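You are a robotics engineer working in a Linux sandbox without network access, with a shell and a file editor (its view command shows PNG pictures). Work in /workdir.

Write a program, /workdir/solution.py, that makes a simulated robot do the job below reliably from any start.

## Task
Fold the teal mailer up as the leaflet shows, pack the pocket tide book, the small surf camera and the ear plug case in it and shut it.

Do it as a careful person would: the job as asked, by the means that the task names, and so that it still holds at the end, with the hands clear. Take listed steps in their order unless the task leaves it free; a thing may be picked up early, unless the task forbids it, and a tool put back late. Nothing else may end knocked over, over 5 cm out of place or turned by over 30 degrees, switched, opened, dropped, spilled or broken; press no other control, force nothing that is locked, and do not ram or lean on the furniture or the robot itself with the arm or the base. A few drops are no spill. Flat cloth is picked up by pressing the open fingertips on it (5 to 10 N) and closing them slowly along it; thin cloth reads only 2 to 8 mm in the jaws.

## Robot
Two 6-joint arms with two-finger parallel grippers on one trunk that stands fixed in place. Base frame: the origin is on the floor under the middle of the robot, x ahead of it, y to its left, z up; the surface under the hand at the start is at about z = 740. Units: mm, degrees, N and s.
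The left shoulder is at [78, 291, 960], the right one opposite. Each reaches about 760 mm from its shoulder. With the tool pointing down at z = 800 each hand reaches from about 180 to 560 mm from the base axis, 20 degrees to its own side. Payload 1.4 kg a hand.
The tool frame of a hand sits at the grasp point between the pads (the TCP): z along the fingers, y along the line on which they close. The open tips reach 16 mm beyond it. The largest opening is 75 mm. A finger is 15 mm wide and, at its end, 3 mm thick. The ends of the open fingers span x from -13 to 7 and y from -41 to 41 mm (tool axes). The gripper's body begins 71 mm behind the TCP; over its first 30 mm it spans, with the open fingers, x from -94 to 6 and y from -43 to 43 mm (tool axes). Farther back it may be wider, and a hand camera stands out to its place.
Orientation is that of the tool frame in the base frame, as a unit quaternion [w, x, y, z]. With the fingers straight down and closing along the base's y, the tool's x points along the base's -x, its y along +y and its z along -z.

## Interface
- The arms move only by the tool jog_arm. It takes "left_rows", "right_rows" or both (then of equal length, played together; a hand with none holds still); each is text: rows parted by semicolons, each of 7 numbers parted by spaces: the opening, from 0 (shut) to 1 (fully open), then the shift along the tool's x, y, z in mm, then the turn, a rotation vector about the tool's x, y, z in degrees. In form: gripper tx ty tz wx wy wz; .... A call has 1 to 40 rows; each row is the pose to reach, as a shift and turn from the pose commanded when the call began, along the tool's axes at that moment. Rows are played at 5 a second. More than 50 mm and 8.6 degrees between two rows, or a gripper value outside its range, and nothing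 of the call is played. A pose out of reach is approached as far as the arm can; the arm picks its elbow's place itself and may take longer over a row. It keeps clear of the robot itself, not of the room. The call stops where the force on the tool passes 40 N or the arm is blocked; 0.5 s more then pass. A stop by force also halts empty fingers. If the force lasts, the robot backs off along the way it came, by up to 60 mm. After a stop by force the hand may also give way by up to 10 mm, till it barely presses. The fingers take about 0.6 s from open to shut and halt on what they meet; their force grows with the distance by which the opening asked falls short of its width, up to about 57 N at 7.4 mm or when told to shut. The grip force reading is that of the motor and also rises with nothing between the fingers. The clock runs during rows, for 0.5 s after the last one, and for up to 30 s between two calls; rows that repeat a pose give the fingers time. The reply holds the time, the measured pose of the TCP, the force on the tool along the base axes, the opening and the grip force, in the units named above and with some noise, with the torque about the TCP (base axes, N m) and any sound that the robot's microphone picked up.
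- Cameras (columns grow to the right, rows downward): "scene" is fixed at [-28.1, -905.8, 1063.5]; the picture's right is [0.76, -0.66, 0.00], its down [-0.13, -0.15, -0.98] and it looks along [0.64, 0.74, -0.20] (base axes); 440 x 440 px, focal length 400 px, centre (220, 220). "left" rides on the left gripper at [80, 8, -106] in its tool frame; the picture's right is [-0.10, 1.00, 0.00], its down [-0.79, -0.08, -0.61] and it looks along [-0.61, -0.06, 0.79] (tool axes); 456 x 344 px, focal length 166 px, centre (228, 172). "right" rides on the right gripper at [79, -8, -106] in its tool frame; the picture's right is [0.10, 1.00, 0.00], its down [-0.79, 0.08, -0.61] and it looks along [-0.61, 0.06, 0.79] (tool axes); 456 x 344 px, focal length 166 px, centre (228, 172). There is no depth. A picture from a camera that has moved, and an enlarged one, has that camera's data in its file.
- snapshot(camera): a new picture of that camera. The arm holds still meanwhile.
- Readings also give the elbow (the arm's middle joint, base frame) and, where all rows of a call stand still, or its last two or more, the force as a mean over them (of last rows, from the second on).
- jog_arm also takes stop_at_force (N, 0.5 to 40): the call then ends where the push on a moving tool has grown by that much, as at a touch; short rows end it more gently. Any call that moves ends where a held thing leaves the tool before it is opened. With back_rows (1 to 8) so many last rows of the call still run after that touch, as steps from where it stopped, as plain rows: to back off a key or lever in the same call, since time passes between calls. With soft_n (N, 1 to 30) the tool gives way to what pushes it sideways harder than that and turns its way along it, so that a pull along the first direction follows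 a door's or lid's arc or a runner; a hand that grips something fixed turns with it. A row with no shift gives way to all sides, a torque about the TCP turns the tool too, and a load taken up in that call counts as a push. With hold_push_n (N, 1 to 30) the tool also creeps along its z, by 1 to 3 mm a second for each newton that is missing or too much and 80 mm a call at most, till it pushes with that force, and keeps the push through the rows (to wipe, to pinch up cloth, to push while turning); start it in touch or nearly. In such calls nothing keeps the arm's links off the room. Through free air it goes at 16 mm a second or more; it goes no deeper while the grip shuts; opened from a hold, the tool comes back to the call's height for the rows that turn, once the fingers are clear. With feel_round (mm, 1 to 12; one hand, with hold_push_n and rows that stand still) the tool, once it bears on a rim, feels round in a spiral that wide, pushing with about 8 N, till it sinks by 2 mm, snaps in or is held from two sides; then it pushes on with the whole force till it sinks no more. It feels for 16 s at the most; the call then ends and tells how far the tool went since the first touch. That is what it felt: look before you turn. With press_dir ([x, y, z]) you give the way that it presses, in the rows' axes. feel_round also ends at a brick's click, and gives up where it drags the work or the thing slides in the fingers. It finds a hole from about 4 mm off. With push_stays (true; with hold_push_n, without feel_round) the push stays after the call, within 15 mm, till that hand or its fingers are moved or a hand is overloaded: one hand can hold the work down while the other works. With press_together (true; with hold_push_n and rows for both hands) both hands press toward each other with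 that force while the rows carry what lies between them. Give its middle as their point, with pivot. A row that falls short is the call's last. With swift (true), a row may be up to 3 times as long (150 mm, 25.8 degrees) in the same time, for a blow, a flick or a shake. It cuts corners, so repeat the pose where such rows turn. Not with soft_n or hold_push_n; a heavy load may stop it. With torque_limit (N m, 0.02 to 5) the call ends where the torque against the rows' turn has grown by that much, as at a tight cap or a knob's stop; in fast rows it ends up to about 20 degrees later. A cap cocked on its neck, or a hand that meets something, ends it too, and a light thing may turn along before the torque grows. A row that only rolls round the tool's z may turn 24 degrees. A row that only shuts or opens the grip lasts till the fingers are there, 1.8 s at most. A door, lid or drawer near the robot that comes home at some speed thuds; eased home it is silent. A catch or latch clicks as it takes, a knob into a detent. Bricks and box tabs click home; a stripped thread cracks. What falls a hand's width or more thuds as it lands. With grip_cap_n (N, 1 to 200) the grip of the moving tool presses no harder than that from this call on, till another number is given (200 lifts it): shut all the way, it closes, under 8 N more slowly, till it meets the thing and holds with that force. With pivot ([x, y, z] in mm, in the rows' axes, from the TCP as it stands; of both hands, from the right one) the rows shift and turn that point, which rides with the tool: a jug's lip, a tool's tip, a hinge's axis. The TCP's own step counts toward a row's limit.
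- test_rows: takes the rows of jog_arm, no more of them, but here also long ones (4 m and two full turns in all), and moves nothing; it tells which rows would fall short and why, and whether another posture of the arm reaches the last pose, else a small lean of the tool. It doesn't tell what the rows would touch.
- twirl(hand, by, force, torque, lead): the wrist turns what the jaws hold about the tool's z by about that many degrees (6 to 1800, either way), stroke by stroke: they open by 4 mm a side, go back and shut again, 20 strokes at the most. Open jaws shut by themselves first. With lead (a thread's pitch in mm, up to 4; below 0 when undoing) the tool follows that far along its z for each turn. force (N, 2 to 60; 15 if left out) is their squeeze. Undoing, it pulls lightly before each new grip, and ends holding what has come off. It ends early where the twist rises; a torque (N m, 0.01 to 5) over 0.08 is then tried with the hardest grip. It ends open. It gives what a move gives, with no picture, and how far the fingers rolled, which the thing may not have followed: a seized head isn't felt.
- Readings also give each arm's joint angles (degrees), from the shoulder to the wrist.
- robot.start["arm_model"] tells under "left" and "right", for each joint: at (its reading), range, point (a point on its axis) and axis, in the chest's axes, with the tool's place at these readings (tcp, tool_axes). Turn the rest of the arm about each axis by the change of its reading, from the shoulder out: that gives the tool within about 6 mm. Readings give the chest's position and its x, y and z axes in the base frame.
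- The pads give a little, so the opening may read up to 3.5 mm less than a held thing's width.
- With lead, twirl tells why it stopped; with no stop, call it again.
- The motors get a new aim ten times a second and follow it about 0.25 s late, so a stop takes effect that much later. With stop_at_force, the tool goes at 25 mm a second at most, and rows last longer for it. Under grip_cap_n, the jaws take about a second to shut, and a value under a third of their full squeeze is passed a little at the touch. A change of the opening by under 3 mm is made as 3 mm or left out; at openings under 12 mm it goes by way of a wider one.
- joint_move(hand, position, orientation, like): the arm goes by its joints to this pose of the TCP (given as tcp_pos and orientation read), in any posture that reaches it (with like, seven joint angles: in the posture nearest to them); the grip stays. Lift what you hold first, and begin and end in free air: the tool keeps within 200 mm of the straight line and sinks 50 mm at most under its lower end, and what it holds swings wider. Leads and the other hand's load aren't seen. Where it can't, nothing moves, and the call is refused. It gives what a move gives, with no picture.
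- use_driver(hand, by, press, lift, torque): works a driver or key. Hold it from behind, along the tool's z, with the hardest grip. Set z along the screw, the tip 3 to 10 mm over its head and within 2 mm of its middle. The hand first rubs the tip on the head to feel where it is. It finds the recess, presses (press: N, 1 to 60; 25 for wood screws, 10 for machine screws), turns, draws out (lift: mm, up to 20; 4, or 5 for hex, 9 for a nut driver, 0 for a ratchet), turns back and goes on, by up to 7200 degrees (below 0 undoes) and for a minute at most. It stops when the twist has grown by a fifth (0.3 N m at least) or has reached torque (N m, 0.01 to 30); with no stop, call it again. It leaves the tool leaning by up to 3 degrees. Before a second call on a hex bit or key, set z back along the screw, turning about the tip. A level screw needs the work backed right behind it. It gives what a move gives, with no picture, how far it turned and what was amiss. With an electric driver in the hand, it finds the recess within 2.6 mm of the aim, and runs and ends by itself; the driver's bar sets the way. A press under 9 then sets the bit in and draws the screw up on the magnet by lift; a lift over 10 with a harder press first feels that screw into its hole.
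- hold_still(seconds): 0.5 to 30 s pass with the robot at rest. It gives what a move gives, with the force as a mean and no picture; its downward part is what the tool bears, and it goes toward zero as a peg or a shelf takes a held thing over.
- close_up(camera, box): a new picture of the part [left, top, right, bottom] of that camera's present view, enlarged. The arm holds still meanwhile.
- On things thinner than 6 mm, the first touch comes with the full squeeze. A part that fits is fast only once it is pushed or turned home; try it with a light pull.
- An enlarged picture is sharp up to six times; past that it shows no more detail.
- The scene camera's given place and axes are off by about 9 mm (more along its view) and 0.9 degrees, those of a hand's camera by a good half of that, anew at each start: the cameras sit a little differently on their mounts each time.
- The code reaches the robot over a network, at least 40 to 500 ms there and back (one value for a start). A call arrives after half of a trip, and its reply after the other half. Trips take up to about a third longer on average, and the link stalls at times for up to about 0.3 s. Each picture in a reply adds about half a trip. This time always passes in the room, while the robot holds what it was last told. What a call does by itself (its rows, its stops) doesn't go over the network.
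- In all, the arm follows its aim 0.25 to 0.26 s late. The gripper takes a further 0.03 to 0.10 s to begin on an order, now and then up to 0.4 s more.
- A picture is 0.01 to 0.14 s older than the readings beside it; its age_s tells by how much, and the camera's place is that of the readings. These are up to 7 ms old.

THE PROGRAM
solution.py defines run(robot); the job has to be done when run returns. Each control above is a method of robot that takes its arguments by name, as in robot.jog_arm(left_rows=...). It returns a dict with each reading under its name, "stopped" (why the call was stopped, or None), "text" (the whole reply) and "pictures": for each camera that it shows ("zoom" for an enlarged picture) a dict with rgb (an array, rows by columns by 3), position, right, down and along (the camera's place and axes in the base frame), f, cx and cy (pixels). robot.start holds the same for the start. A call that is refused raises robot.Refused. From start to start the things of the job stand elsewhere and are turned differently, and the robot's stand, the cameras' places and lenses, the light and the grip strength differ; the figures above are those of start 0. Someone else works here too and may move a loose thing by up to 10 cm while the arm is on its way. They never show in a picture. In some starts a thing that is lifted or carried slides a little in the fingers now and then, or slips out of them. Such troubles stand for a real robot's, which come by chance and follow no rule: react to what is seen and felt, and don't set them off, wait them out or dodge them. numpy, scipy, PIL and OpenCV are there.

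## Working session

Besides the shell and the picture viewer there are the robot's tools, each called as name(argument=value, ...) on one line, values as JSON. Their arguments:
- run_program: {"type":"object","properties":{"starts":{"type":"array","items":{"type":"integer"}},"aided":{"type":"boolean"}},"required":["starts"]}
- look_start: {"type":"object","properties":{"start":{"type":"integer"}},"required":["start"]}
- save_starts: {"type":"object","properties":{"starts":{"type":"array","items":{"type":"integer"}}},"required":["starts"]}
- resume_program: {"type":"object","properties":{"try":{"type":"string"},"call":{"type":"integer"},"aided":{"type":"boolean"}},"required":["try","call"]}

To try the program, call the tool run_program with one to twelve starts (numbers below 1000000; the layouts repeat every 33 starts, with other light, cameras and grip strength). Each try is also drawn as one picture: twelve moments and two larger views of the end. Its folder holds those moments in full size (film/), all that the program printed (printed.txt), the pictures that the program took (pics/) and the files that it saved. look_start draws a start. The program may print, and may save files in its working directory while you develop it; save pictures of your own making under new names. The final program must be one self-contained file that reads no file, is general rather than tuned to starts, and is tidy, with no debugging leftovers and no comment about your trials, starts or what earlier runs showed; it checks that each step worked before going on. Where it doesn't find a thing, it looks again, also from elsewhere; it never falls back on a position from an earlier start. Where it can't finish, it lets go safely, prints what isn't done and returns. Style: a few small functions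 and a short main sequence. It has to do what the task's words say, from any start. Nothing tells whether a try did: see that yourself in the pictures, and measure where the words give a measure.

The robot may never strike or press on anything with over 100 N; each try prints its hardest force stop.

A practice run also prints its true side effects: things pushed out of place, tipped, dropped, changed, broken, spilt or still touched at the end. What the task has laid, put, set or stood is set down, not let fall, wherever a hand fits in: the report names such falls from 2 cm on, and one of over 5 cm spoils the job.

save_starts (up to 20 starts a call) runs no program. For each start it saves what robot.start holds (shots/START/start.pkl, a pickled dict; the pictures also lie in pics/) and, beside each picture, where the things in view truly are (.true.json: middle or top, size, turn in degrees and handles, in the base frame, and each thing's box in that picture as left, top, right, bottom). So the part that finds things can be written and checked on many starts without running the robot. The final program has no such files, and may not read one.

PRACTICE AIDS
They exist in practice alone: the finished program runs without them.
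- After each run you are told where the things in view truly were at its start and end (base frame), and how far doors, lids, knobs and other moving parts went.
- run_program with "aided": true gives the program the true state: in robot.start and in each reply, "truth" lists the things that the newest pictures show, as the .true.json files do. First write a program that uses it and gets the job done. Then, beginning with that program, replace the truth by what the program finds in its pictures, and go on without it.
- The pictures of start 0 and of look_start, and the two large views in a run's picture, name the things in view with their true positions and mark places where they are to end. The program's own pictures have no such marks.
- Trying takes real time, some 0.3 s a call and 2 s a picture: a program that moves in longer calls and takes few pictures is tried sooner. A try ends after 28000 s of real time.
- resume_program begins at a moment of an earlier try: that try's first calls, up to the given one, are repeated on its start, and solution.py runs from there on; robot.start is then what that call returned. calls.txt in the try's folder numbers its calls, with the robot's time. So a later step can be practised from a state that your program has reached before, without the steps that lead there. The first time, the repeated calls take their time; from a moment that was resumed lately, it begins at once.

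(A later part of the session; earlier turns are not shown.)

```bash
cd /workdir/dev; cat mk.sh; cat core.py; cat aid.py
```

```text
#!/bin/sh
# mk.sh "python statements that set CONFIG" [extra file]
cd /workdir/dev; cat core.py model.py vis.py survey.py aid.py fold.py slide.py items.py lid.py main.py $2 > ../solution.py; printf '%s\nrun = guarded(run)\n' "CONFIG.update($1)" >> ../solution.py; python3 -m py_compile ../solution.py
import copy
import re

import numpy as np
import cv2
from scipy.optimize import least_squares
from scipy.spatial.transform import Rotation

TABLE = 740.0
X, Y, Z = np.eye(3)
FLIP = np.diag([-1.0, 1.0, -1.0])
TIP = np.array([2.0, 0.0, 16.0])                      # middle of the fingers' ends, tool frame
LOW = np.array([-148, -88, 2, -88, 2, -118.0])
HIGH = np.array([173, 118, 175, 88, 178, 118.0])
STIFFNESS = np.array([80, 80, 80, 10, 10, 10.0])      # N m / rad
FRICTION = np.array([0.27, 0.95, 0.55, 0.45, 0.6, 0.45])  # degrees by which a moving joint trails
HULL = np.array([(0, 0, 0)] + [(x, y, z) for x in (-96, 4) for y in (-43, 43) for z in (-87, -180)]
                + [(100, y, z) for y in (-25, 25) for z in (-105, -150)])  # corners of the hand and its camera


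class Trouble(Exception):
    """A step did not work."""


# ---------------------------------------------------------------- geometry

def vec(*values):
    return np.array(values, float)


def unit(v):
    return v / np.linalg.norm(v)


def turn(rotvec):
    """Rotation matrix of a rotation vector in degrees."""
    return cv2.Rodrigues(np.radians(np.asarray(rotvec, float)))[0]


def turn_of(R):
    return np.degrees(Rotation.from_matrix(R).as_rotvec())


def pose(R=np.eye(3), p=(0, 0, 0)):
    T = np.eye(4)
    T[:3, :3], T[:3, 3] = R, p
    return T


def small(x):
    """Pose of a shift and a rotation vector."""
    return pose(turn(x[3:6]), x[:3])


def inv(T):
    return pose(T[:3, :3].T, -T[:3, :3].T @ T[:3, 3])


def apply(T, points):
    return np.asarray(points, float) @ T[:3, :3].T + T[:3, 3]


def yaw_of(T):
    return np.degrees(np.arctan2(T[1, 0], T[0, 0]))


def wrap(degrees):
    return (degrees + 180) % 360 - 180


def on_table(x, y, yaw):
    return pose(turn(yaw * Z), (x, y, TABLE))


def forward(side, q):
    """Pose of the fingers' ends, and the joints' points and axes."""
    R, p = np.eye(3), vec(60, 300 * side, 960)
    points, axes = [], []
    for axis, angle, link in zip((-side * Z, Y, Y, Y, side * X, side * Z), q - vec(0, 0, 90, 90, 90, 0),
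                                 ((20, 0, 0), (0, 0, 264), (245, 0, 60), (0, 0, -74), (0, 0, 0), (-44, 0, -166.3))):
        points.append(p)
        axes.append(R @ axis)
        R = R @ turn(axis * angle)
        p = p + R @ link
    return pose(R @ FLIP, p + R @ FLIP @ TIP), np.array(points), np.array(axes)


def inverse(side, T):
    """Joint angles for a pose of the fingers' ends; NaN where it is too far."""
    w = apply(T, -TIP - (44, 0, 166.3)) - (60, 300 * side, 960)
    swing = np.arctan2(w[1], w[0])
    pitch, tilt, roll = Rotation.from_matrix(turn(-np.degrees(swing) * Z) @ T[:3, :3] @ FLIP).as_euler("YXZ")
    r, z = np.hypot(w[0], w[1]) - 20 + 74 * np.sin(pitch), w[2] + 74 * np.cos(pitch)
    span, upper, fore = np.hypot(r, z), 264, np.hypot(245, 60)
    if not 100 < span < upper + fore:
        return np.full(6, np.nan)
    shoulder = np.arctan2(r, z) - np.arccos((upper ** 2 + span ** 2 - fore ** 2) / (2 * upper * span))
    elbow = np.pi - np.arccos((upper ** 2 + fore ** 2 - span ** 2) / (2 * upper * fore)) + np.arctan2(60, 245)
    return np.degrees([-side * swing, shoulder, elbow, pitch - shoulder - elbow + np.pi,
                       side * tilt + np.pi / 2, side * roll])


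def between(A, B, share):
    R = A[:3, :3] @ turn(share * turn_of(A[:3, :3].T @ B[:3, :3]))
    return pose(R, A[:3, 3] + share * (B[:3, 3] - A[:3, 3]))


# ---------------------------------------------------------------- arms

class Arm:
    """One arm, moved in true coordinates: its calibration, friction and give are allowed for."""

    def __init__(self, robot, name):
        self.robot, self.name, self.side = robot, name, 1 if name == "left" else -1
        self.errors = np.zeros(18)          # joint offsets, base shift and turn, camera turn, hand shift
        self.stated = self.lens = None      # the camera's pose in the frame of the fingers' ends, as told and as found
        self.clicks = 0                     # how many were heard so far
        self.read(robot.start)
        self.sent = self.sensed
        self.aim, self.opening = self.at, self.width
        self.force, self.drag = np.zeros(3), np.zeros(6)
        self.taken_at = None                # where the thing in the jaws was picked up
        self.bearing = np.zeros(3)          # where on the hand the force acts

    def read(self, reply):
        w, x, y, z = reply[self.name + "_orientation"]
        self.sensed = pose(Rotation.from_quat([x, y, z, w]).as_matrix(), reply[self.name + "_tcp_pos"]) @ pose(p=TIP)
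        self.q = inverse(self.side, self.sensed)
        self.width = reply[self.name + "_grip_width"]
        self.clicks += "".join(re.findall("heard:.*", reply.get("text", ""))).count("click")

    def true_pose(self, q, errors):
        return self.mount(errors) @ forward(self.side, q + errors[:6])[0] @ pose(p=errors[15:])

    def mount(self, errors):
        foot = pose(p=(60, 300 * self.side, 900))
        return foot @ small(errors[6:12]) @ inv(foot)

    @property
    def at(self):
        return self.true_pose(self.q, self.errors)

    def camera(self, q):
        return self.true_pose(q, self.errors) @ pose(turn(self.errors[12:15])) @ self.lens

    def joints(self, T):
        return inverse(self.side, inv(self.mount(self.errors)) @ T @ pose(p=-self.errors[15:])) - self.errors[:6]

    def reaches(self, T, elbow=32):
        q, hull = self.joints(T), apply(T, HULL)
        on_body = (hull[:, 0] < 185) & (hull[:, 2] < 860) & (np.abs(hull[:, 1]) < 470)
        return bool(np.all((q > LOW + 5) & (q < HIGH - 5)) and q[2] > elbow and not on_body.any())

    def within(self, T):
        """The pose, tilted about the fingers' ends as far as the arm needs to get there."""
        across = unit(np.cross(Z, T[:3, 3] - (60, 300 * self.side, 0)))
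        for angle in sorted(range(-40, 41, 2), key=abs):
            for axis in (T[:3, 1], across):
                tilted = pose(turn(angle * axis) @ T[:3, :3], T[:3, 3])
                if self.reaches(tilted):
                    return tilted
        raise Trouble(f"the {self.name} hand cannot reach {T[:3, 3].round()}")

    def command(self, T, force, before):
        """The pose to command so that the fingers' ends come to T and push with this force."""
        q = self.joints(T)
        if np.isnan(q).any():
            raise Trouble(f"the {self.name} hand cannot reach {T[:3, 3].round()}")
        self.drag = np.clip(self.drag + np.nan_to_num(q - self.joints(before)) / 0.25, -1, 1)
        tool, points, axes = forward(self.side, q)
        torque = np.cross(axes, apply(tool, self.bearing) - points) @ force / 1000
        return forward(self.side, q + np.degrees(torque / STIFFNESS) + FRICTION * self.drag)[0]

    def plan(self, way, speed):
        """Commanded poses and openings, row by row, along way points (pose, opening, force)."""
        rows = []
        for point in way:
            T, opening, force = (tuple(point) + (None, None))[:3] if isinstance(point, tuple) else (point, None, None)
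            opening = self.opening if opening is None else opening
            force = np.zeros(3) if force is None else np.asarray(force, float)
            T, A, F, before = self.within(T), self.aim, self.force, self.aim
            travel = np.linalg.norm(T[:3, 3] - A[:3, 3] + (force - F) * (2, 2, 1.2))
            twist = np.linalg.norm(turn_of(A[:3, :3].T @ T[:3, :3]))
            count = int(np.ceil(max(travel / (speed / 5), twist / (speed / 12), (twist + 1.4 * np.linalg.norm(force - F)) / 5, 1)))
            for k in range(1, count + 1):
                step = between(A, T, k / count)
                rows.append((self.command(step, F + (force - F) * k / count, before), opening))
                before = step
            self.aim, self.opening, self.force = T, opening, force
        return rows

    def text(self, rows):
        back = inv(self.sent @ pose(p=-TIP))
        steps = [(back @ T @ pose(p=-TIP), opening) for T, opening in rows]
        return "; ".join(" ".join(f"{v:.3f}" for v in (min(opening / 75, 1), *T[:3, 3], *turn_of(T[:3, :3])))
                         for T, opening in steps)

    def move(self, *way, speed=120, rest=1, **options):
        return play({self: self.plan(way, speed)}, rest, **options)

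    def follow(self, *way, speed=60, limit=3):
        """Push along way points (pose, opening, force) one by one, adding the force that the hand's lag calls for."""
        extra = np.zeros(3)
        for T, opening, force in way:
            self.move((T, opening, force + extra), speed=speed)
            _, points, axes = forward(self.side, self.q)
            levers = np.cross(axes, self.sensed[:3, 3] - points)
            extra = extra + 0.6 * np.linalg.solve(levers.T / STIFFNESS @ levers / 1000, (self.aim - self.at)[:3, 3])
            extra *= limit / max(np.linalg.norm(extra), limit)

    def jump(self, T, settle=1.2):
        """Go by the joints, through free air; this also puts the commanded pose beyond doubt."""
        self.force, self.drag = np.zeros(3), np.zeros(6)
        T = self.within(T)
        q = self.joints(T)
        sent = forward(self.side, q)[0]
        x, y, z, w = Rotation.from_matrix(sent[:3, :3]).as_quat()
        reply = self.robot.joint_move(hand=self.name, position=apply(sent, -TIP).tolist(), orientation=[w, x, y, z],
                                      like=np.insert(q, 2, 0).tolist())
        self.sent, self.aim = sent, T
        self.wait(settle)
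        if reply["stopped"]:
            self.give_up_aim()
            raise Trouble(reply["stopped"])

    def wait(self, seconds):
        reply = self.robot.hold_still(seconds=seconds)
        self.read(reply)
        watch(reply, [self])

    def relax(self):
        """Stop pushing: command the pose that the hand has."""
        self.aim, self.force, self.bearing = self.at, np.zeros(3), np.zeros(3)
        play({self: [(between(self.sent, self.sensed, k / 5), self.opening) for k in range(1, 6)]}, 0)

    def give_up_aim(self):
        """After a stop, the robot's commanded pose is the measured one."""
        self.sent, self.aim, self.force = self.sensed, self.at, np.zeros(3)


def play(plans, rest=1, may_stop=False, **options):
    """Play the planned rows of one or both arms together; a stop is trouble unless it is allowed for."""
    count = max(len(rows) for rows in plans.values()) + rest
    plans = {arm: rows + rows[-1:] * (count - len(rows)) for arm, rows in plans.items()}
    first = next(iter(plans))
    both = (first, first.other)
    for _ in range(20):
        reply = first.robot.jog_arm(**{arm.name + "_rows": arm.text(rows[:40]) for arm, rows in plans.items()}, **options)
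        for arm in both:
            arm.read(reply)
        stop = reply["stopped"] or ""
        short = max(map(float, sum(re.findall(r"short by ([\d.]+) mm and ([\d.]+)", reply["text"]), ("0",))))
        if "left the tool" in stop and first.taken_at is None:      # the card sprang out of the jaws: go on from there
            done = min(int(re.search(r"row (\d+)", stop)[1]), len(plans[first])) - 1
            left = len(plans[first]) - done
            for arm in both:
                rows = plans[arm][done:] if arm in plans else [(arm.sent, arm.opening)] * left
                arm.sent = arm.sensed
                plans[arm] = [(between(arm.sent, rows[0][0], share), rows[0][1]) for share in (0.25, 0.5, 0.75)] + rows
        elif stop or short > 5:
            for arm in both if stop else plans:
                arm.give_up_aim()
            if may_stop:
                watch(reply, list(plans))
                return reply
            raise Trouble(stop or "a hand fell short of its way") from watch(reply, list(plans))
        else:
            for arm, rows in plans.items():
                arm.sent, plans[arm] = rows[:40][-1][0], rows[40:]
        watch(reply, list(plans))
        if not plans[first]:
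            return reply
    raise Trouble("a move was stopped again and again")


def both_arms(robot):
    left, right = Arm(robot, "left"), Arm(robot, "right")
    left.other, right.other = right, left
    return left, right


import builtins, pickle
np.set_printoptions(precision=1, suppress=True, linewidth=200)
_LOG = open('log.txt', 'w')
_LAST = {'calls': 0}
def note(*a, **k):
    builtins.print(*a, **k, file=_LOG); _LOG.flush()
def truth(r):
    t = r.get('truth', [])
    t = t['things'] if isinstance(t, dict) else t
    _LAST.setdefault('things', {}).update({x['name']: x for x in t})
    return {x['name'].replace('teal mailer ', '').replace('teal ', ''): x for x in t}
NAMES = {'front wall': 'front', 'back wall': 'back', 'lid': 'lid', 'tuck flap': 'tuck'}
for _w, _s in (('right', 1), ('left', -1)):
    for _a, _b in (('front ear', 'front ear'), ('back ear', 'back ear'), ('lid wing', 'wing'), ('outer wall', 'outer'), ('wall top', 'top'), ('inner wall', 'inner')):
        NAMES[_w + ' ' + _a] = (_b, _s)
def short(n): return n[:2] if isinstance(n, str) else ('R' if n[1] > 0 else 'L') + ''.join(w[0] for w in n[0].split())
def true_state(r):
    T = truth(r); s = _LAST.setdefault('state', {}); s.update({NAMES[n]: t['now'] for n, t in T.items() if n in NAMES})
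    if 'mailer' in T: s.update(x=T['mailer']['centre'][0], y=T['mailer']['centre'][1], yaw=T['mailer']['yaw'])
    return s
def watch(reply, arms):
    _LAST['reply'] = reply; _LAST['t'] = reply['time_s']
    if not _LAST.get('on'): return
    s = _LAST.get('dot', '') + 't%.0f' % reply['time_s']
    for a in arms:
        s += ' %s%s e%s F%s w%.0f' % (a.name[0], a.at[:3, 3].round(1), (a.at - a.aim)[:3, 3].round(1), np.round(reply[a.name + '_wrist_force']), a.width) + ('(%.1f g%.0f)' % (a.width, reply[a.name + '_gripper_force']) if 4 < a.width < 12 else '')
    if len(arms) == 1 and np.linalg.norm(arms[0].other.force) > 5: s += ' H%s' % np.round(reply[arms[0].other.name + '_wrist_force'])
    T = truth(reply)
    if 'mailer' in T:
        m = T['mailer']; now = vec(*m['centre'][:2], m['yaw'], m['tilt'])
        if np.abs(now - _LAST.get('m', 0)).max() > 1.5: _LAST['m'] = now; s += ' M(%.0f %.0f %.0f t%d)' % tuple(now)
    seen = _LAST.setdefault('seen', {})
    for n in NAMES:
        if n in T and abs(T[n]['now'] - seen.get(n, 0)) > 1.5:
            seen[n] = T[n]['now']; s += ' %s%.0f' % (short(NAMES[n]), seen[n])
    for l in reply['text'].split('\n'):
        if not l.startswith(('left_', 'right_', 'time', 'chest', 'truth', 'stops so far')) and 'joints allow' not in l and l.strip(): s += ' |' + l[:400]
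    note(s)
def refresh(robot):
    r = _LAST['reply'] = robot.snapshot(camera='scene'); _LAST['on'] = True
    return r
def save_state(arms, mailer):
    pickle.dump(([(a.errors, a.lens) for a in arms], mailer.state), open('state.pkl', 'wb'))

def boot(robot, path):
    arms = both_arms(robot)
    cal, state = pickle.load(open(path, 'rb'))[:2]
    for a, (e, l) in zip(arms, cal):
        a.errors, a.lens = e, l; a.aim = a.at
    _LAST['on'] = True
    return arms, Mailer(0, 0, 0).but(state)


def gauge(robot, mailer):
    t = true_state(refresh(robot))
    return mailer.frame @ inv(on_table(t['x'], t['y'], t['yaw']))
def aided(G, robot=None):
    t = true_state(refresh(robot) if robot else _LAST['reply'])
    M = G @ on_table(t['x'], t['y'], t['yaw'])
    return Mailer(0, 0, 0).but({**t, 'x': M[0, 3], 'y': M[1, 3], 'yaw': yaw_of(M)})
def boot18(robot):
    arms, m0 = boot(robot, '/workdir/runs/014_start18/state.pkl')
    G = m0.frame @ inv(on_table(433, 79, 175))
    return arms, G, aided(G, robot)
ITEM_NAMES = {'book': 'pocket tide book', 'camera': 'small surf camera', 'case': 'ear plug case'}
def true_item(G, robot, name):
    truth(refresh(robot)); t = _LAST['things'][ITEM_NAMES[name]]
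    M = G @ on_table(*t['centre'][:2], t['yaw'])
    return vec(M[0, 3], M[1, 3], yaw_of(M))


def guarded(f):
    def run(robot):
        try: f(robot)
        except Exception as e:
            import traceback
            note(traceback.format_exc()[-700:]); builtins.print('ERR', repr(e)[:200])
        pickle.dump(list(_LAST.get('things', {}).values()), open('things.pkl', 'wb'))
    return run


def quiet(f, *a, **k):
    before = dict(_LAST.get('seen', {})); note('.>', f.__name__); _LAST['dot'] = '.'
    try: return f(*a, **k)
    finally:
        _LAST['dot'] = ''
        note(f.__name__, 't%.0f' % _LAST['reply']['time_s'], _LAST.get('m'), ' '.join('%s%.0f' % (short(NAMES[n]), v) for n, v in _LAST.get('seen', {}).items() if abs(v - before.get(n, 0)) > 1.5))
def aim_camera(arm, eye, target, up=Z):
    along = unit(target - eye); right = unit(np.cross(along, up)) ; right = -right
    return pose(np.array([right, np.cross(along, right), along]).T, eye) @ inv(arm.lens)
def zoom(arm, point, half=40):
    v = look(arm); u = v.pixels(point)
    arm.robot.close_up(camera=arm.name, box=[int(u[0] - half), int(u[1] - half * .75), int(u[0] + half), int(u[1] + half * .75)])
def angles(robot, *names, tag='', cams=('scene',)):
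    s = {}
    for cam in cams:
        T = truth(robot.snapshot(camera=cam)); s.update({short(NAMES[n]): T[n]['now'] for n in NAMES if n in T})
    note(tag, ' '.join('%s%.1f' % (n, v) for n, v in s.items() if n in names))



CONFIG = dict(truth=False, resume=None, until=None)
_VIEWS = []
def keep(view, reply):
    _LAST['reply'] = reply; true_state(reply)
    view.n = len(_VIEWS); cv2.imwrite('v%03d.png' % view.n, (np.nan_to_num(view.rgb)[..., ::-1].clip(1, 255) * ~np.isnan(view.rgb)).astype(np.uint8))
    _VIEWS.append(dict(at=view.at, f=view.f, centre=view.centre, arm=view.arm.name, q=view.q))
def true_mailer():
    t = _LAST['state']; M = _LAST['G'] @ on_table(t['x'], t['y'], t['yaw'])
    return Mailer(0, 0, 0).but({**t, 'x': M[0, 3], 'y': M[1, 3], 'yaw': yaw_of(M)})
def record(**k):
    _LAST.setdefault('records', []).append(k); pickle.dump((_VIEWS, _LAST['records']), open('data.pkl', 'wb'))
def surveyed(job):
    t = _LAST.get('state')
    if t and 'x' in t: _LAST['G'] = job.mailer.frame @ inv(on_table(t['x'], t['y'], t['yaw']))
    _LAST['on'] = True; _LAST['dot'] = '.'
    note('edge', job.edge, 'wood', job.wood, 'spots', *[None if p is None else p - (apply(_LAST['G'], _LAST['things'][ITEM_NAMES[n]]['centre'])[:2] if 'G' in _LAST and ITEM_NAMES[n] in _LAST['things'] else 0) for n, p in job.places.items()])
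def compare(job, views, fit):
    guess, creases = job.mailer.but(job.coming), list(job.coming)
    t = true_mailer() if 'G' in _LAST else None
    record(kind='mailer', views=[v.n for v in views], told=[v.arm.camera(v.q) for v in views], guess=guess.state, before=job.mailer.state, coming=job.coming, creases=creases, fit=fit.state, true=t and t.state)
    if t is None:
        note(' see (%.0f %.0f %.0f)' % (fit['x'], fit['y'], fit['yaw']), *['%s%.0f' % (short(n), fit[n]) for n in creases]); return fit
    note(' see (%.0f %.0f %.0f) err(%.0f %.0f %.0f)' % (t['x'], t['y'], t['yaw'], fit['x'] - t['x'], fit['y'] - t['y'], wrap(fit['yaw'] - t['yaw'])), *['%s%.0f/%.0f' % (short(n), t[n], fit[n]) for n in creases])
    return t if CONFIG['truth'] else fit
def item_truth(job, name, place):
    t = _LAST['things'].get(ITEM_NAMES[name])
    if not t or 'G' not in _LAST: return
    p = apply(_LAST['G'], t['centre']); yaw = t['yaw'] + yaw_of(_LAST['G'])
    if place is None: return note('  in box', apply(inv(Station(true_mailer()).frame), p), t['yaw'], t['tilt'])
    record(kind='item', name=name, views=[len(_VIEWS) - 1], true=vec(*p[:2], yaw), fit=place, wood=job.wood)
    note('  err', place[:2] - p[:2], '%.0f' % (wrap(2 * (place[2] - yaw)) / 2))
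def staged(job, steps):
    """skips to a saved stage on resume, saves the state before each stage, ends early"""
    start = 0
    if CONFIG['resume']:
        d, start = CONFIG['resume']; st = pickle.load(open('/workdir/runs/%s/stage%02d.pkl' % (d, start), 'rb'))
        start += int(d[:3]) < 81 and start > 5
        for a, c in zip(job.arms, st['cal']): a.errors, a.lens, a.stated = c; a.aim = a.at
        job.mailer, job.edge, job.wood, job.places = Mailer(0, 0, 0).but(st['mailer']), st['edge'], st['wood'], st['places']
        _LAST.update(st['last']); _LAST['reply'] = job.robot.start
    for k, step in enumerate(steps):
        if k < start: continue
        if CONFIG['until'] and step[0].startswith(CONFIG['until']): return
        if k:
            pickle.dump(dict(cal=[(a.errors, a.lens, a.stated) for a in job.arms], mailer=job.mailer.state, edge=job.edge, wood=job.wood, places=job.places,
                             last={n: v for n, v in _LAST.items() if n not in ('reply', 'records')}), open('stage%02d.pkl' % k, 'wb'))
            note('.stage', k, _LAST['reply'].get('time_s', _LAST['t'] + 0.35))
        yield step
```

```bash
cd /workdir/dev; cp -r /workdir/dev /workdir/dev_109; cat model.py vis.py survey.py
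```

```text
# ---------------------------------------------------------------- the mailer

BOARD = 2.8


def box(x0, x1, y0, y1):
    return [(x0, y0), (x1, y0), (x1, y1), (x0, y1)]


def panels():
    """Each panel's parent, a point on its crease, the way it extends from there, and its outline.

    The mailer's frame lies under the middle of its floor: x to its right, y toward the lid."""
    tuck = [(75, 221.7), (75, 258), (72, 269), (65, 276), (55, 279)]
    table = {"floor": (None, (0, 0), X, box(-90.7, 90.7, -54, 54)),
             "front": ("floor", (0, -54), -Y, box(-87.4, 87.4, -117, -54)),
             "back": ("floor", (0, 54), Y, box(-87.4, 87.4, 54, 117)),
             "lid": ("back", (0, 117), Y, box(-80.5, 80.5, 117, 221.7)),
             "tuck": ("lid", (0, 221.7), Y, tuck + [(-x, y) for x, y in tuck[::-1]])}
    ear = vec((87.4, 57.5), (133, 57.5), (136, 60), (136, 100), (111, 113.5), (87.4, 115))
    wing = vec((80, 118), (92, 121), (105, 130), (118, 144), (131, 163), (131, 196), (80, 213))
    inner = vec((160.5, -51), (222.5, -49), (222.5, 49), (160.5, 51))
    for s in (1, -1):
        for name, parent, crease, shape in (("front ear", "front", 87.4, ear * (1, -1)), ("back ear", "back", 87.4, ear),
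                                            ("wing", "lid", 79.6, wing), ("outer", "floor", 90.7, box(90.7, 153.8, -56, 56)),
                                            ("top", ("outer", s), 153.8, box(153.8, 160.5, -52, 52)),
                                            ("inner", ("top", s), 160.5, inner)):
            table[name, s] = (parent, (s * crease, 0), s * X, np.asarray(shape) * (s, 1))
    return {name: (parent, vec(*at, BOARD / 2), way, np.c_[shape, np.full(len(shape), BOARD / 2)])
            for name, (parent, at, way, shape) in table.items()}


PANELS = panels()
CREASES = [name for name in PANELS if name != "floor"]


class Mailer:
    """Where the mailer lies and how far each crease is folded."""

    def __init__(self, x, y, yaw):
        self.state = {"x": x, "y": y, "yaw": yaw, **{name: 0.0 for name in CREASES}}

    def __getitem__(self, name):
        return self.state[name]

    def but(self, changes):
        other = Mailer(0, 0, 0)
        other.state = {**self.state, **changes}
        return other

    @property
    def frame(self):
        return on_table(self["x"], self["y"], self["yaw"])

    def poses(self):
        """For each panel, the pose that takes its points on the flat blank to where they are now."""
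        poses = {"floor": self.frame}
        for name in CREASES:
            parent, at, way, _ = PANELS[name]
            R = turn(self[name] * vec(way[1], -way[0], 0))
            poses[name] = poses[parent] @ pose(R, at - R @ at)
        return poses

    def shapes(self):
        return {name: apply(T, PANELS[name][3]) for name, T in self.poses().items()}


def rim_points(step=6):
    """Points along the edges of all panels: their panel, place, and the way out of the panel."""
    owners, points, outs = [], [], []
    for index, (_, _, _, shape) in enumerate(PANELS.values()):
        for a, b in zip(shape, np.roll(shape, -1, 0)):
            count, out = int(np.linalg.norm(b - a) / step), unit(np.cross(b - a, Z))
            for k in range(count):
                owners.append(index)
                points.append(a + (b - a) * (k + 0.5) / count)
                outs.append(out * np.sign(out @ (a - shape.mean(0))))
    return np.array(owners), np.array(points), np.array(outs)


RIM_OWNER, RIM, RIM_OUT = rim_points()


def rim(mailer, points=RIM):
    """Where these points, one for each of the rim's, are on the folded mailer."""
    T = np.array(list(mailer.poses().values()))[RIM_OWNER]
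    return np.einsum("nij,...nj->...ni", T[:, :3, :3], points) + T[:, :3, 3]


# ---------------------------------------------------------------- seeing

WHOLE, UPPER = (0, 0, 456, 344), (114, 0, 342, 172)     # parts of a hand camera's view; the upper is free of the hand


def camera_pose(picture):
    return pose(np.array([picture["right"], picture["down"], picture["along"]]).T, picture["position"])


class View:
    """A picture and the place from which it was taken."""

    def __init__(self, picture, at):
        self.rgb = np.array(picture["rgb"], np.float32)
        self.f, self.centre, self.at = picture["f"], vec(picture["cx"], picture["cy"]) - 0.5, at

    def pixels(self, points, at=None):
        local = apply(inv(self.at if at is None else at), points)
        return self.centre + self.f * local[..., :2] / np.maximum(local[..., 2:], 1e-3)

    def colours(self, pixels):
        """Colours at a 2-D array of pixels; NaN outside of the picture and on the hand."""
        pixels = np.clip(pixels, -9, 9999).astype(np.float32)
        return cv2.remap(self.rgb, pixels[..., 0], pixels[..., 1], cv2.INTER_LINEAR, borderValue=(np.nan,) * 3)

    def on_plane(self, pixel, z):
        ray = self.at[:3, :3] @ vec(*(pixel - self.centre) / self.f, 1)
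        return self.at[:3, 3] + ray * (z - self.at[2, 3]) / ray[2]


def look(arm, part=WHOLE):
    """What a hand's camera sees, with the hand itself blanked out."""
    if part == WHOLE:
        reply = arm.robot.snapshot(camera=arm.name)
    else:
        reply = arm.robot.close_up(camera=arm.name, box=list(part))
    picture = reply["pictures"][arm.name if part == WHOLE else "zoom"]
    q = inverse(arm.side, camera_pose(picture) @ inv(arm.stated))
    view = View(picture, arm.camera(q))
    view.arm, view.q = arm, q
    finger = vec((8, -3, 3), (-6, -3, 3), (8, 6, 3), (-6, 6, 3), (10, -3, -78), (-95, -3, -78), (10, 28, -78), (10, 20, -50))
    palm = [(x, y, -75) for x, y in ((12, -64), (12, 64), (-400, -300), (-400, 300))]
    for shape in (palm, *[(finger + Y * arm.width / 2) * (1, side, 1) for side in (1, -1)]):
        cv2.fillConvexPoly(view.rgb, cv2.convexHull(view.pixels(shape, arm.lens).astype(np.int32)), (np.nan,) * 3)
    return view if keep(view, reply) else view


def tealness(rgb):
    return (rgb[..., 1] - rgb[..., 0]) / (rgb[..., 1] + rgb[..., 0] + 20)


def sight_fingers(arm, zooms):
    """Set the camera's place on the hand by where the ends of the open fingers show in enlarged pictures."""
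    view = View(zooms[0], arm.stated)
    light = cv2.GaussianBlur(np.max([np.asarray(zoom["rgb"], np.float32).max(2) for zoom in zooms], 0), (0, 0), 1)
    labels = cv2.connectedComponents((light < 0.6 * np.percentile(light, 5) + 0.4 * np.median(light)).astype(np.uint8))[1]
    ends, found = vec((4.5, -38.4, 0), (4.5, 38.4, 0)), []
    for half in np.array_split(labels[-1], 2):
        rows, columns = np.nonzero(labels == np.bincount(half[half > 0], minlength=1).argmax())
        found.append((columns[rows <= rows.min() + 1].mean(), rows.min()))
    fit = least_squares(lambda shift: (view.pixels(ends + shift) - found).ravel(), np.zeros(3))
    note("sight", fit.x, fit.fun)
    if np.linalg.norm(fit.x) > 26 or np.abs(fit.fun).max() > 5:
        raise Trouble(f"the {arm.name} camera does not show its fingers")
    arm.lens = pose(p=-fit.x) @ arm.stated


def depth(eye, points, mailer):
    """How far behind each point the line of sight through it first meets the mailer."""
    first = np.full(len(points), np.inf)
    for name, T in mailer.poses().items():
        shape, start, ends = PANELS[name][3], apply(inv(T), eye), apply(inv(T), points)
        share = (BOARD / 2 * (1 + np.sign(start[2])) - start[2]) / (ends[:, 2] - start[2] + 1e-9)
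        at = start[:2] + share[:, None] * (ends[:, :2] - start[:2])
        sides = np.roll(shape, -1, 0)[:, :2] - shape[:, :2]
        cross = sides[:, 0] * (at[:, None, 1] - shape[:, 1]) - sides[:, 1] * (at[:, None, 0] - shape[:, 0])
        first = np.where((share > 0) & (np.all(cross >= 0, 1) | np.all(cross <= 0, 1)), np.minimum(first, share), first)
    return (first - 1) * np.linalg.norm(points - eye, axis=1)


def trace(view, mailer, span):
    """Match the panels' edges to borders of teal at most span pixels off.

    For each rim point: its place on the face in view, the border's pixel and normal, and the evidence (-1 to 1)."""
    eye = view.at[:3, 3]
    points, above = rim(mailer, np.array([RIM, RIM + Z]))
    face = RIM + np.sign(np.sum((above - points) * (eye - points), 1))[:, None] * Z * BOARD / 2
    pixels, along, within = view.pixels(rim(mailer, np.array([face, face + np.cross(RIM_OUT, Z), face - 4 * RIM_OUT])))
    normals = (along - pixels)[:, ::-1] * (1, -1)
    normals *= np.sign(np.sum(normals * (pixels - within), 1))[:, None] / (np.linalg.norm(normals, axis=1, keepdims=True) + 1e-9)
    width = max(int(span * 0.7), 4)
    steps = np.arange(-2 * span - width, 2 * span + width) / 2 + 0.25
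    colours = view.colours(pixels[:, None] + steps[:, None] * normals[:, None])
    before, beyond = depth(eye, np.concatenate(rim(mailer, np.array([face - RIM_OUT, face + 5 * RIM_OUT]))), mailer).reshape(2, -1)
    seen = ~np.isnan(colours).any((1, 2)) & (before > -3) & (beyond > 8)
    means = np.lib.stride_tricks.sliding_window_view(np.nan_to_num(colours), width, 1).mean(-1)
    inner, outer = means[:, :-width], means[:, width:]
    offsets = np.arange(-2 * span, 2 * span + 1) / 2
    drop = np.clip((tealness(inner) - tealness(outer) - 0.08) / 0.1, 0, 1) * (tealness(inner) > 0.08)
    step = np.maximum((inner - outer) @ vec(-1, 1, 0), 0) * drop
    best = (step * (1 - 0.7 * (offsets / span) ** 2)).argmax(1)
    peak = np.maximum(step - 0.7 * step[np.arange(len(best)), best, None], 0) * (np.abs(offsets - offsets[best, None]) <= width / 2)
    offset = peak @ offsets / (peak.sum(1) + 1e-9)
    evidence = drop[np.arange(len(best)), best] * (1 - (offset / span) ** 2) - (tealness(inner).max(1) < 0.08)
    return face, pixels + offset[:, None] * normals, normals, evidence * seen


def misses(view, mailer, traced, at):
    """By how many pixels the edges miss the borders that they were matched to."""
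    face, found, normals, evidence = traced
    return np.sum((view.pixels(rim(mailer, face), at) - found) * normals, 1)[evidence > 0.2]


def place_camera(view, mailer):
    """Find where the camera truly is by the mailer's edges; tell whether they then fit well."""
    for span in (24, 14, 8, 5, 3):
        traced = trace(view, mailer, span)
        if np.sum(traced[3] > 0.2) < 60:
            return False
        fit = least_squares(lambda x: misses(view, mailer, traced, view.at @ small(x)), np.zeros(6), loss="cauchy", f_scale=span / 6)
        view.at = view.at @ small(fit.x)
    return np.mean(np.abs(fit.fun) < 1) > 0.55 and np.sum(traced[3] < -0.5) < 0.15 * len(fit.fun)


def refine(views, mailer, creases, spans):
    """Fit the mailer's place and these creases to the nearest borders, letting each camera shift a little."""
    names, told = ["x", "y", "yaw", *creases], [view.at for view in views]
    start = np.r_[[mailer[name] for name in names], np.zeros(6 * len(views))]
    spread, x = np.r_[[15] * len(names), [2, 2, 2, 0.3, 0.3, 0.3] * len(views)], 0 * start

    def settle(x):
        for view, at, by in zip(views, told, x[len(names):].reshape(-1, 6)):
            view.at = at @ small(by)
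        return mailer.but(dict(zip(names, start + x)))

    def misfit(x):
        moved = settle(x)
        miss = np.concatenate([misses(view, moved, traced, view.at) for view, traced in zip(views, traces)])
        return np.r_[x / spread, np.arctan(miss / 2) * 0.6]

    for span in spans:
        traces = [trace(view, settle(x), span) for view in views]
        x = least_squares(misfit, x, x_scale=spread, max_nfev=10).x
    return settle(x)


def agreement(views, mailer, span=5):
    return sum(trace(view, mailer, span)[3].sum() for view in views)


def cover(views, mailer):
    """By how many pixels the teal outweighs the rest within the mailer's silhouette."""
    shapes, total = mailer.shapes().values(), 0
    for view in views:
        mask = np.zeros(view.teal.shape, np.uint8)
        for shape in shapes:
            cv2.fillConvexPoly(mask, (np.clip(view.pixels(shape), -3000, 3000) * 8).astype(np.int32), 1, shift=4)
        total += 4 * view.teal[mask > 0].sum()
    return total


def climb(views, mailer, names, steps):
    """Change these of the mailer's measures, by ever smaller steps, while its silhouette fits better."""
    best = cover(views, mailer)
    for step in steps:
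        before = -np.inf
        while best > before + 50:
            before = best
            for name in names:
                for change in vec(step, -step) * (1 if name in ("x", "y") else 0.5):
                    moved = mailer.but({name: mailer[name] + change})
                    score = cover(views, moved)
                    if score > best + 15:
                        best, mailer = score, moved
                        break
    return mailer


def scan(views, mailer, name):
    """The angle of a crease, over its whole range, that fits best."""
    trials = [mailer.but({name: angle}) for angle in range(-20, 130 if "ear" in name[0] or name[0] == "wing" else 101, 3)]
    return max(trials, key=lambda m: cover(views, m) / 40 + agreement(views, m) - abs(m[name] - mailer[name]) / 50)


def fit_mailer(views, before, expected):
    """The mailer's place and the angles of the creases that were to change to the expected ones."""
    place, creases = ["x", "y", "yaw"], list(expected)
    for view in views:
        view.teal = np.nan_to_num(np.clip((tealness(view.rgb[::2, ::2]) - 0.06) / 0.06, -1, 1))
    starts, fits = [before.but(expected)] + [before] * bool(creases), []
    if not any(starts[0][name] for name in CREASES):
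        starts.append(find_blank(views) or before)
    for start in starts:
        mailer = climb(views, start, place, (32, 16, 8))
        for name in creases:
            mailer = max((mailer.but({name: angle}) for angle in (mailer[name], *range(0, 91, 15))), key=lambda m: cover(views, m) // 500)
        fits.append(climb(views, mailer, place + creases, (8, 4, 2)))
    mailer = max(fits, key=lambda m: cover(views, m) + 300 * (m is fits[0]))
    own = [climb([view], mailer, place[:2], (4, 2, 1)) for view in views]
    mailer = mailer.but({name: np.mean([each[name] for each in own]) for name in place[:2]})
    for view, each in zip(views, own):
        view.at = mailer.frame @ inv(each.frame) @ view.at
    mailer = refine(views, mailer, [], (6,))
    for name in creases:
        mailer = scan(views, mailer, name)
    return refine(views, mailer, creases, (6, 4))


def table_map(views, feature, z, step):
    """Mean of a colour feature over the views, on a grid at height z: rows along x from 100, columns along y from -700."""
    grid = np.stack(np.meshgrid(np.arange(100, 850, step), np.arange(-700, 900, step), [z], indexing="ij"), -1)[:, :, 0]
    colours = np.array([view.colours(view.pixels(grid)) for view in views])
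    seen = ~np.isnan(colours[..., 0])
    return (np.sum(feature(np.nan_to_num(colours)) * seen, 0) / (seen.sum(0) + 0.1)).astype(np.float32)


def find_blank(views, step=5):
    """The flat blank's place: where its shape best covers what is teal."""
    teal = table_map(views, lambda rgb: np.clip((tealness(rgb) - 0.06) / 0.08, -1, 1), TABLE + BOARD, step)
    teal, best = np.pad(teal, 64), (-np.inf,)
    for yaw in range(-180, 180, 4):
        stencil = np.zeros((129, 129), np.uint8)
        for shape in Mailer(0, 0, yaw).shapes().values():
            cv2.fillConvexPoly(stencil, np.round(shape[:, 1::-1] / step + 64).astype(np.int32), 1)
        stencil = 2.0 * stencil - cv2.dilate(stencil, np.ones((9, 9)))
        _, score, _, (column, row) = cv2.minMaxLoc(cv2.matchTemplate(teal, stencil.astype(np.float32), cv2.TM_CCORR))
        best = max(best, (score / np.abs(stencil).sum(), 100 + row * step, column * step - 700, yaw))
    return Mailer(*best[1:]) if best[0] > 0.25 else None


def calibrate(arms, views, mailer):
    """Fit both arms' errors and the blank's place to views whose cameras were placed by the blank."""
    spread = vec(*[3] * 6, 3, 3, 3, 0.7, 0.7, 0.7, 0.5, 0.5, 0.5, 3, 3, 4)

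    def misfit(x):
        blank, both = on_table(*x[:3]) @ inv(mailer.frame), x[3:].reshape(2, -1)
        rest = list(both / spread)
        for view in views:
            errors = both[arms.index(view.arm)]
            miss = inv(blank @ view.at @ inv(pose(turn(errors[12:15])) @ view.arm.lens)) @ view.arm.true_pose(view.q, errors)
            rest += [miss[:3, 3] / 1.2, turn_of(miss[:3, :3]) / 0.4]
        return np.concatenate(rest)

    fit = least_squares(misfit, np.r_[mailer["x"], mailer["y"], mailer["yaw"], arms[0].errors, arms[1].errors], loss="soft_l1", f_scale=1.5)
    for arm, errors in zip(arms, fit.x[3:].reshape(2, -1)):
        arm.errors = errors
        arm.aim = arm.at
    note("calibration", len(views), fit.x[3:21], fit.x[21:], fit.fun[36:].reshape(-1, 6).std(0) * [1.2, 1.2, 1.2, .4, .4, .4])
    return Mailer(*fit.x[:3])
def slanted(side, lean, pitch=0, roll=0):
    """Fingers down, leaning in from the arm's own side, tipped forward by pitch and rolled."""
    return turn(-side * lean * X) @ turn(-pitch * Y) @ turn(-side * roll * Z) @ FLIP


def park(arm):
    T = pose(slanted(arm.side, 0, 5), (270, 380 * arm.side, 975))
    if np.abs(arm.aim - T).max() > 0.1:
        arm.jump(T, 0.5)


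def overview(arm):
    """Three pictures that show all of the table on the arm's side."""
    views = []
    for pitch, x, z in ((-12, 290, 920), (20, 440, 1000)):
        arm.jump(pose(slanted(arm.side, 0, pitch), (x, 310 * arm.side, z)))
        views.append(look(arm))
    park(arm)
    arm.wait(0.7)
    return views + [look(arm)]


def viewpoint(arm, mailer, height=0):
    """A pose from which the camera looks down on the mailer, at a point this high above its floor."""
    R = turn(-35 * arm.side * Z) @ slanted(arm.side, 0, 14 + height / 7)
    x, y = np.clip((mailer["x"], mailer["y"]), (300, -150), (560, 300))
    return pose(R, (x - 55, y + 37 * arm.side, TABLE + 268))


def side_point(arm, mailer):
    """A pose from which the camera looks at the mailer from the side, low over the table."""
    return pose(turn(24 * arm.side * Z) @ slanted(arm.side, 70, 0, 90), (mailer["x"] - 5, mailer["y"] + 190 * arm.side, TABLE + 130))


def calibration_views(arm, mailer):
    """Look at the flat blank from many postures."""
    middle = np.clip(apply(mailer.frame, (0, 60, 0)), (360, -40, 0), (470, 120, 999))
    poses = [pose(slanted(arm.side, lean, pitch, roll), middle + vec(*shift) * (1, arm.side, 1)) for lean, pitch, roll, shift in (
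        (0, 0, 0, (-90, 60, 180)), (25, 20, 0, (-40, 0, 130)), (0, 25, 50, (-20, 70, 150)), (15, 0, 100, (0, 40, 140)),
        (50, 0, 85, (20, 20, 130)), (40, -10, 40, (-40, 60, 110)), (65, 15, 0, (-50, 90, 100)), (35, 0, -25, (-70, 10, 130)))]
    views, zooms = [], []
    arm.move((arm.aim, 75), rest=3)
    for T in poses + [viewpoint(arm, Mailer(*middle[:2], 0))]:
        arm.jump(T)
        zooms.append(arm.robot.close_up(camera=arm.name, box=[150, 102, 306, 220])["pictures"]["zoom"])
        views.append(look(arm))
    park(arm)
    sight_fingers(arm, zooms)
    return views


def wood_colour(views):
    """The colour of the bare table."""
    rgb = np.stack([table_map(views, lambda rgb: rgb[..., channel], TABLE, 8)[35:60, 20:160] for channel in range(3)], -1)
    return np.median(rgb[tealness(rgb) < -0.03], 0)


def is_wood(rgb, wood):
    red, green, blue = np.moveaxis(rgb / wood, -1, 0)
    return (red > 0.68) & (np.abs(green - red) < 0.2) & (blue < red + 0.35)


def table_edge(views, wood):
    """How far ahead the table begins."""
    bare = table_map(views, lambda rgb: np.where(tealness(rgb) > 0.08, 0, is_wood(rgb, wood) - 0.5), TABLE, 4)[:75]
    return 104 + 4 * np.cumsum(bare[:, 110:290].sum(1)).argmin()


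def survey(arms):
    """Find the flat blank and the table's edge, and calibrate both arms."""
    for arm in arms:
        arm.stated = arm.lens = inv(arm.sensed) @ camera_pose(arm.robot.start["pictures"][arm.name])
        park(arm)
    wide = [view for arm in arms for view in overview(arm)]
    mailer = find_blank(wide)
    if mailer is None:
        raise Trouble("the mailer is not in sight")
    views = [view for arm in arms for view in calibration_views(arm, mailer)]
    for _ in range(2):
        placed = [view for view in views if place_camera(view, mailer)]
        mailer = calibrate(arms, placed, mailer)
        for view in views + wide:
            view.at = view.arm.camera(view.q)
    if min(sum(view.arm is arm for view in placed) for arm in arms) < 6:
        raise Trouble("the mailer did not show clearly")
    return mailer, wide
```

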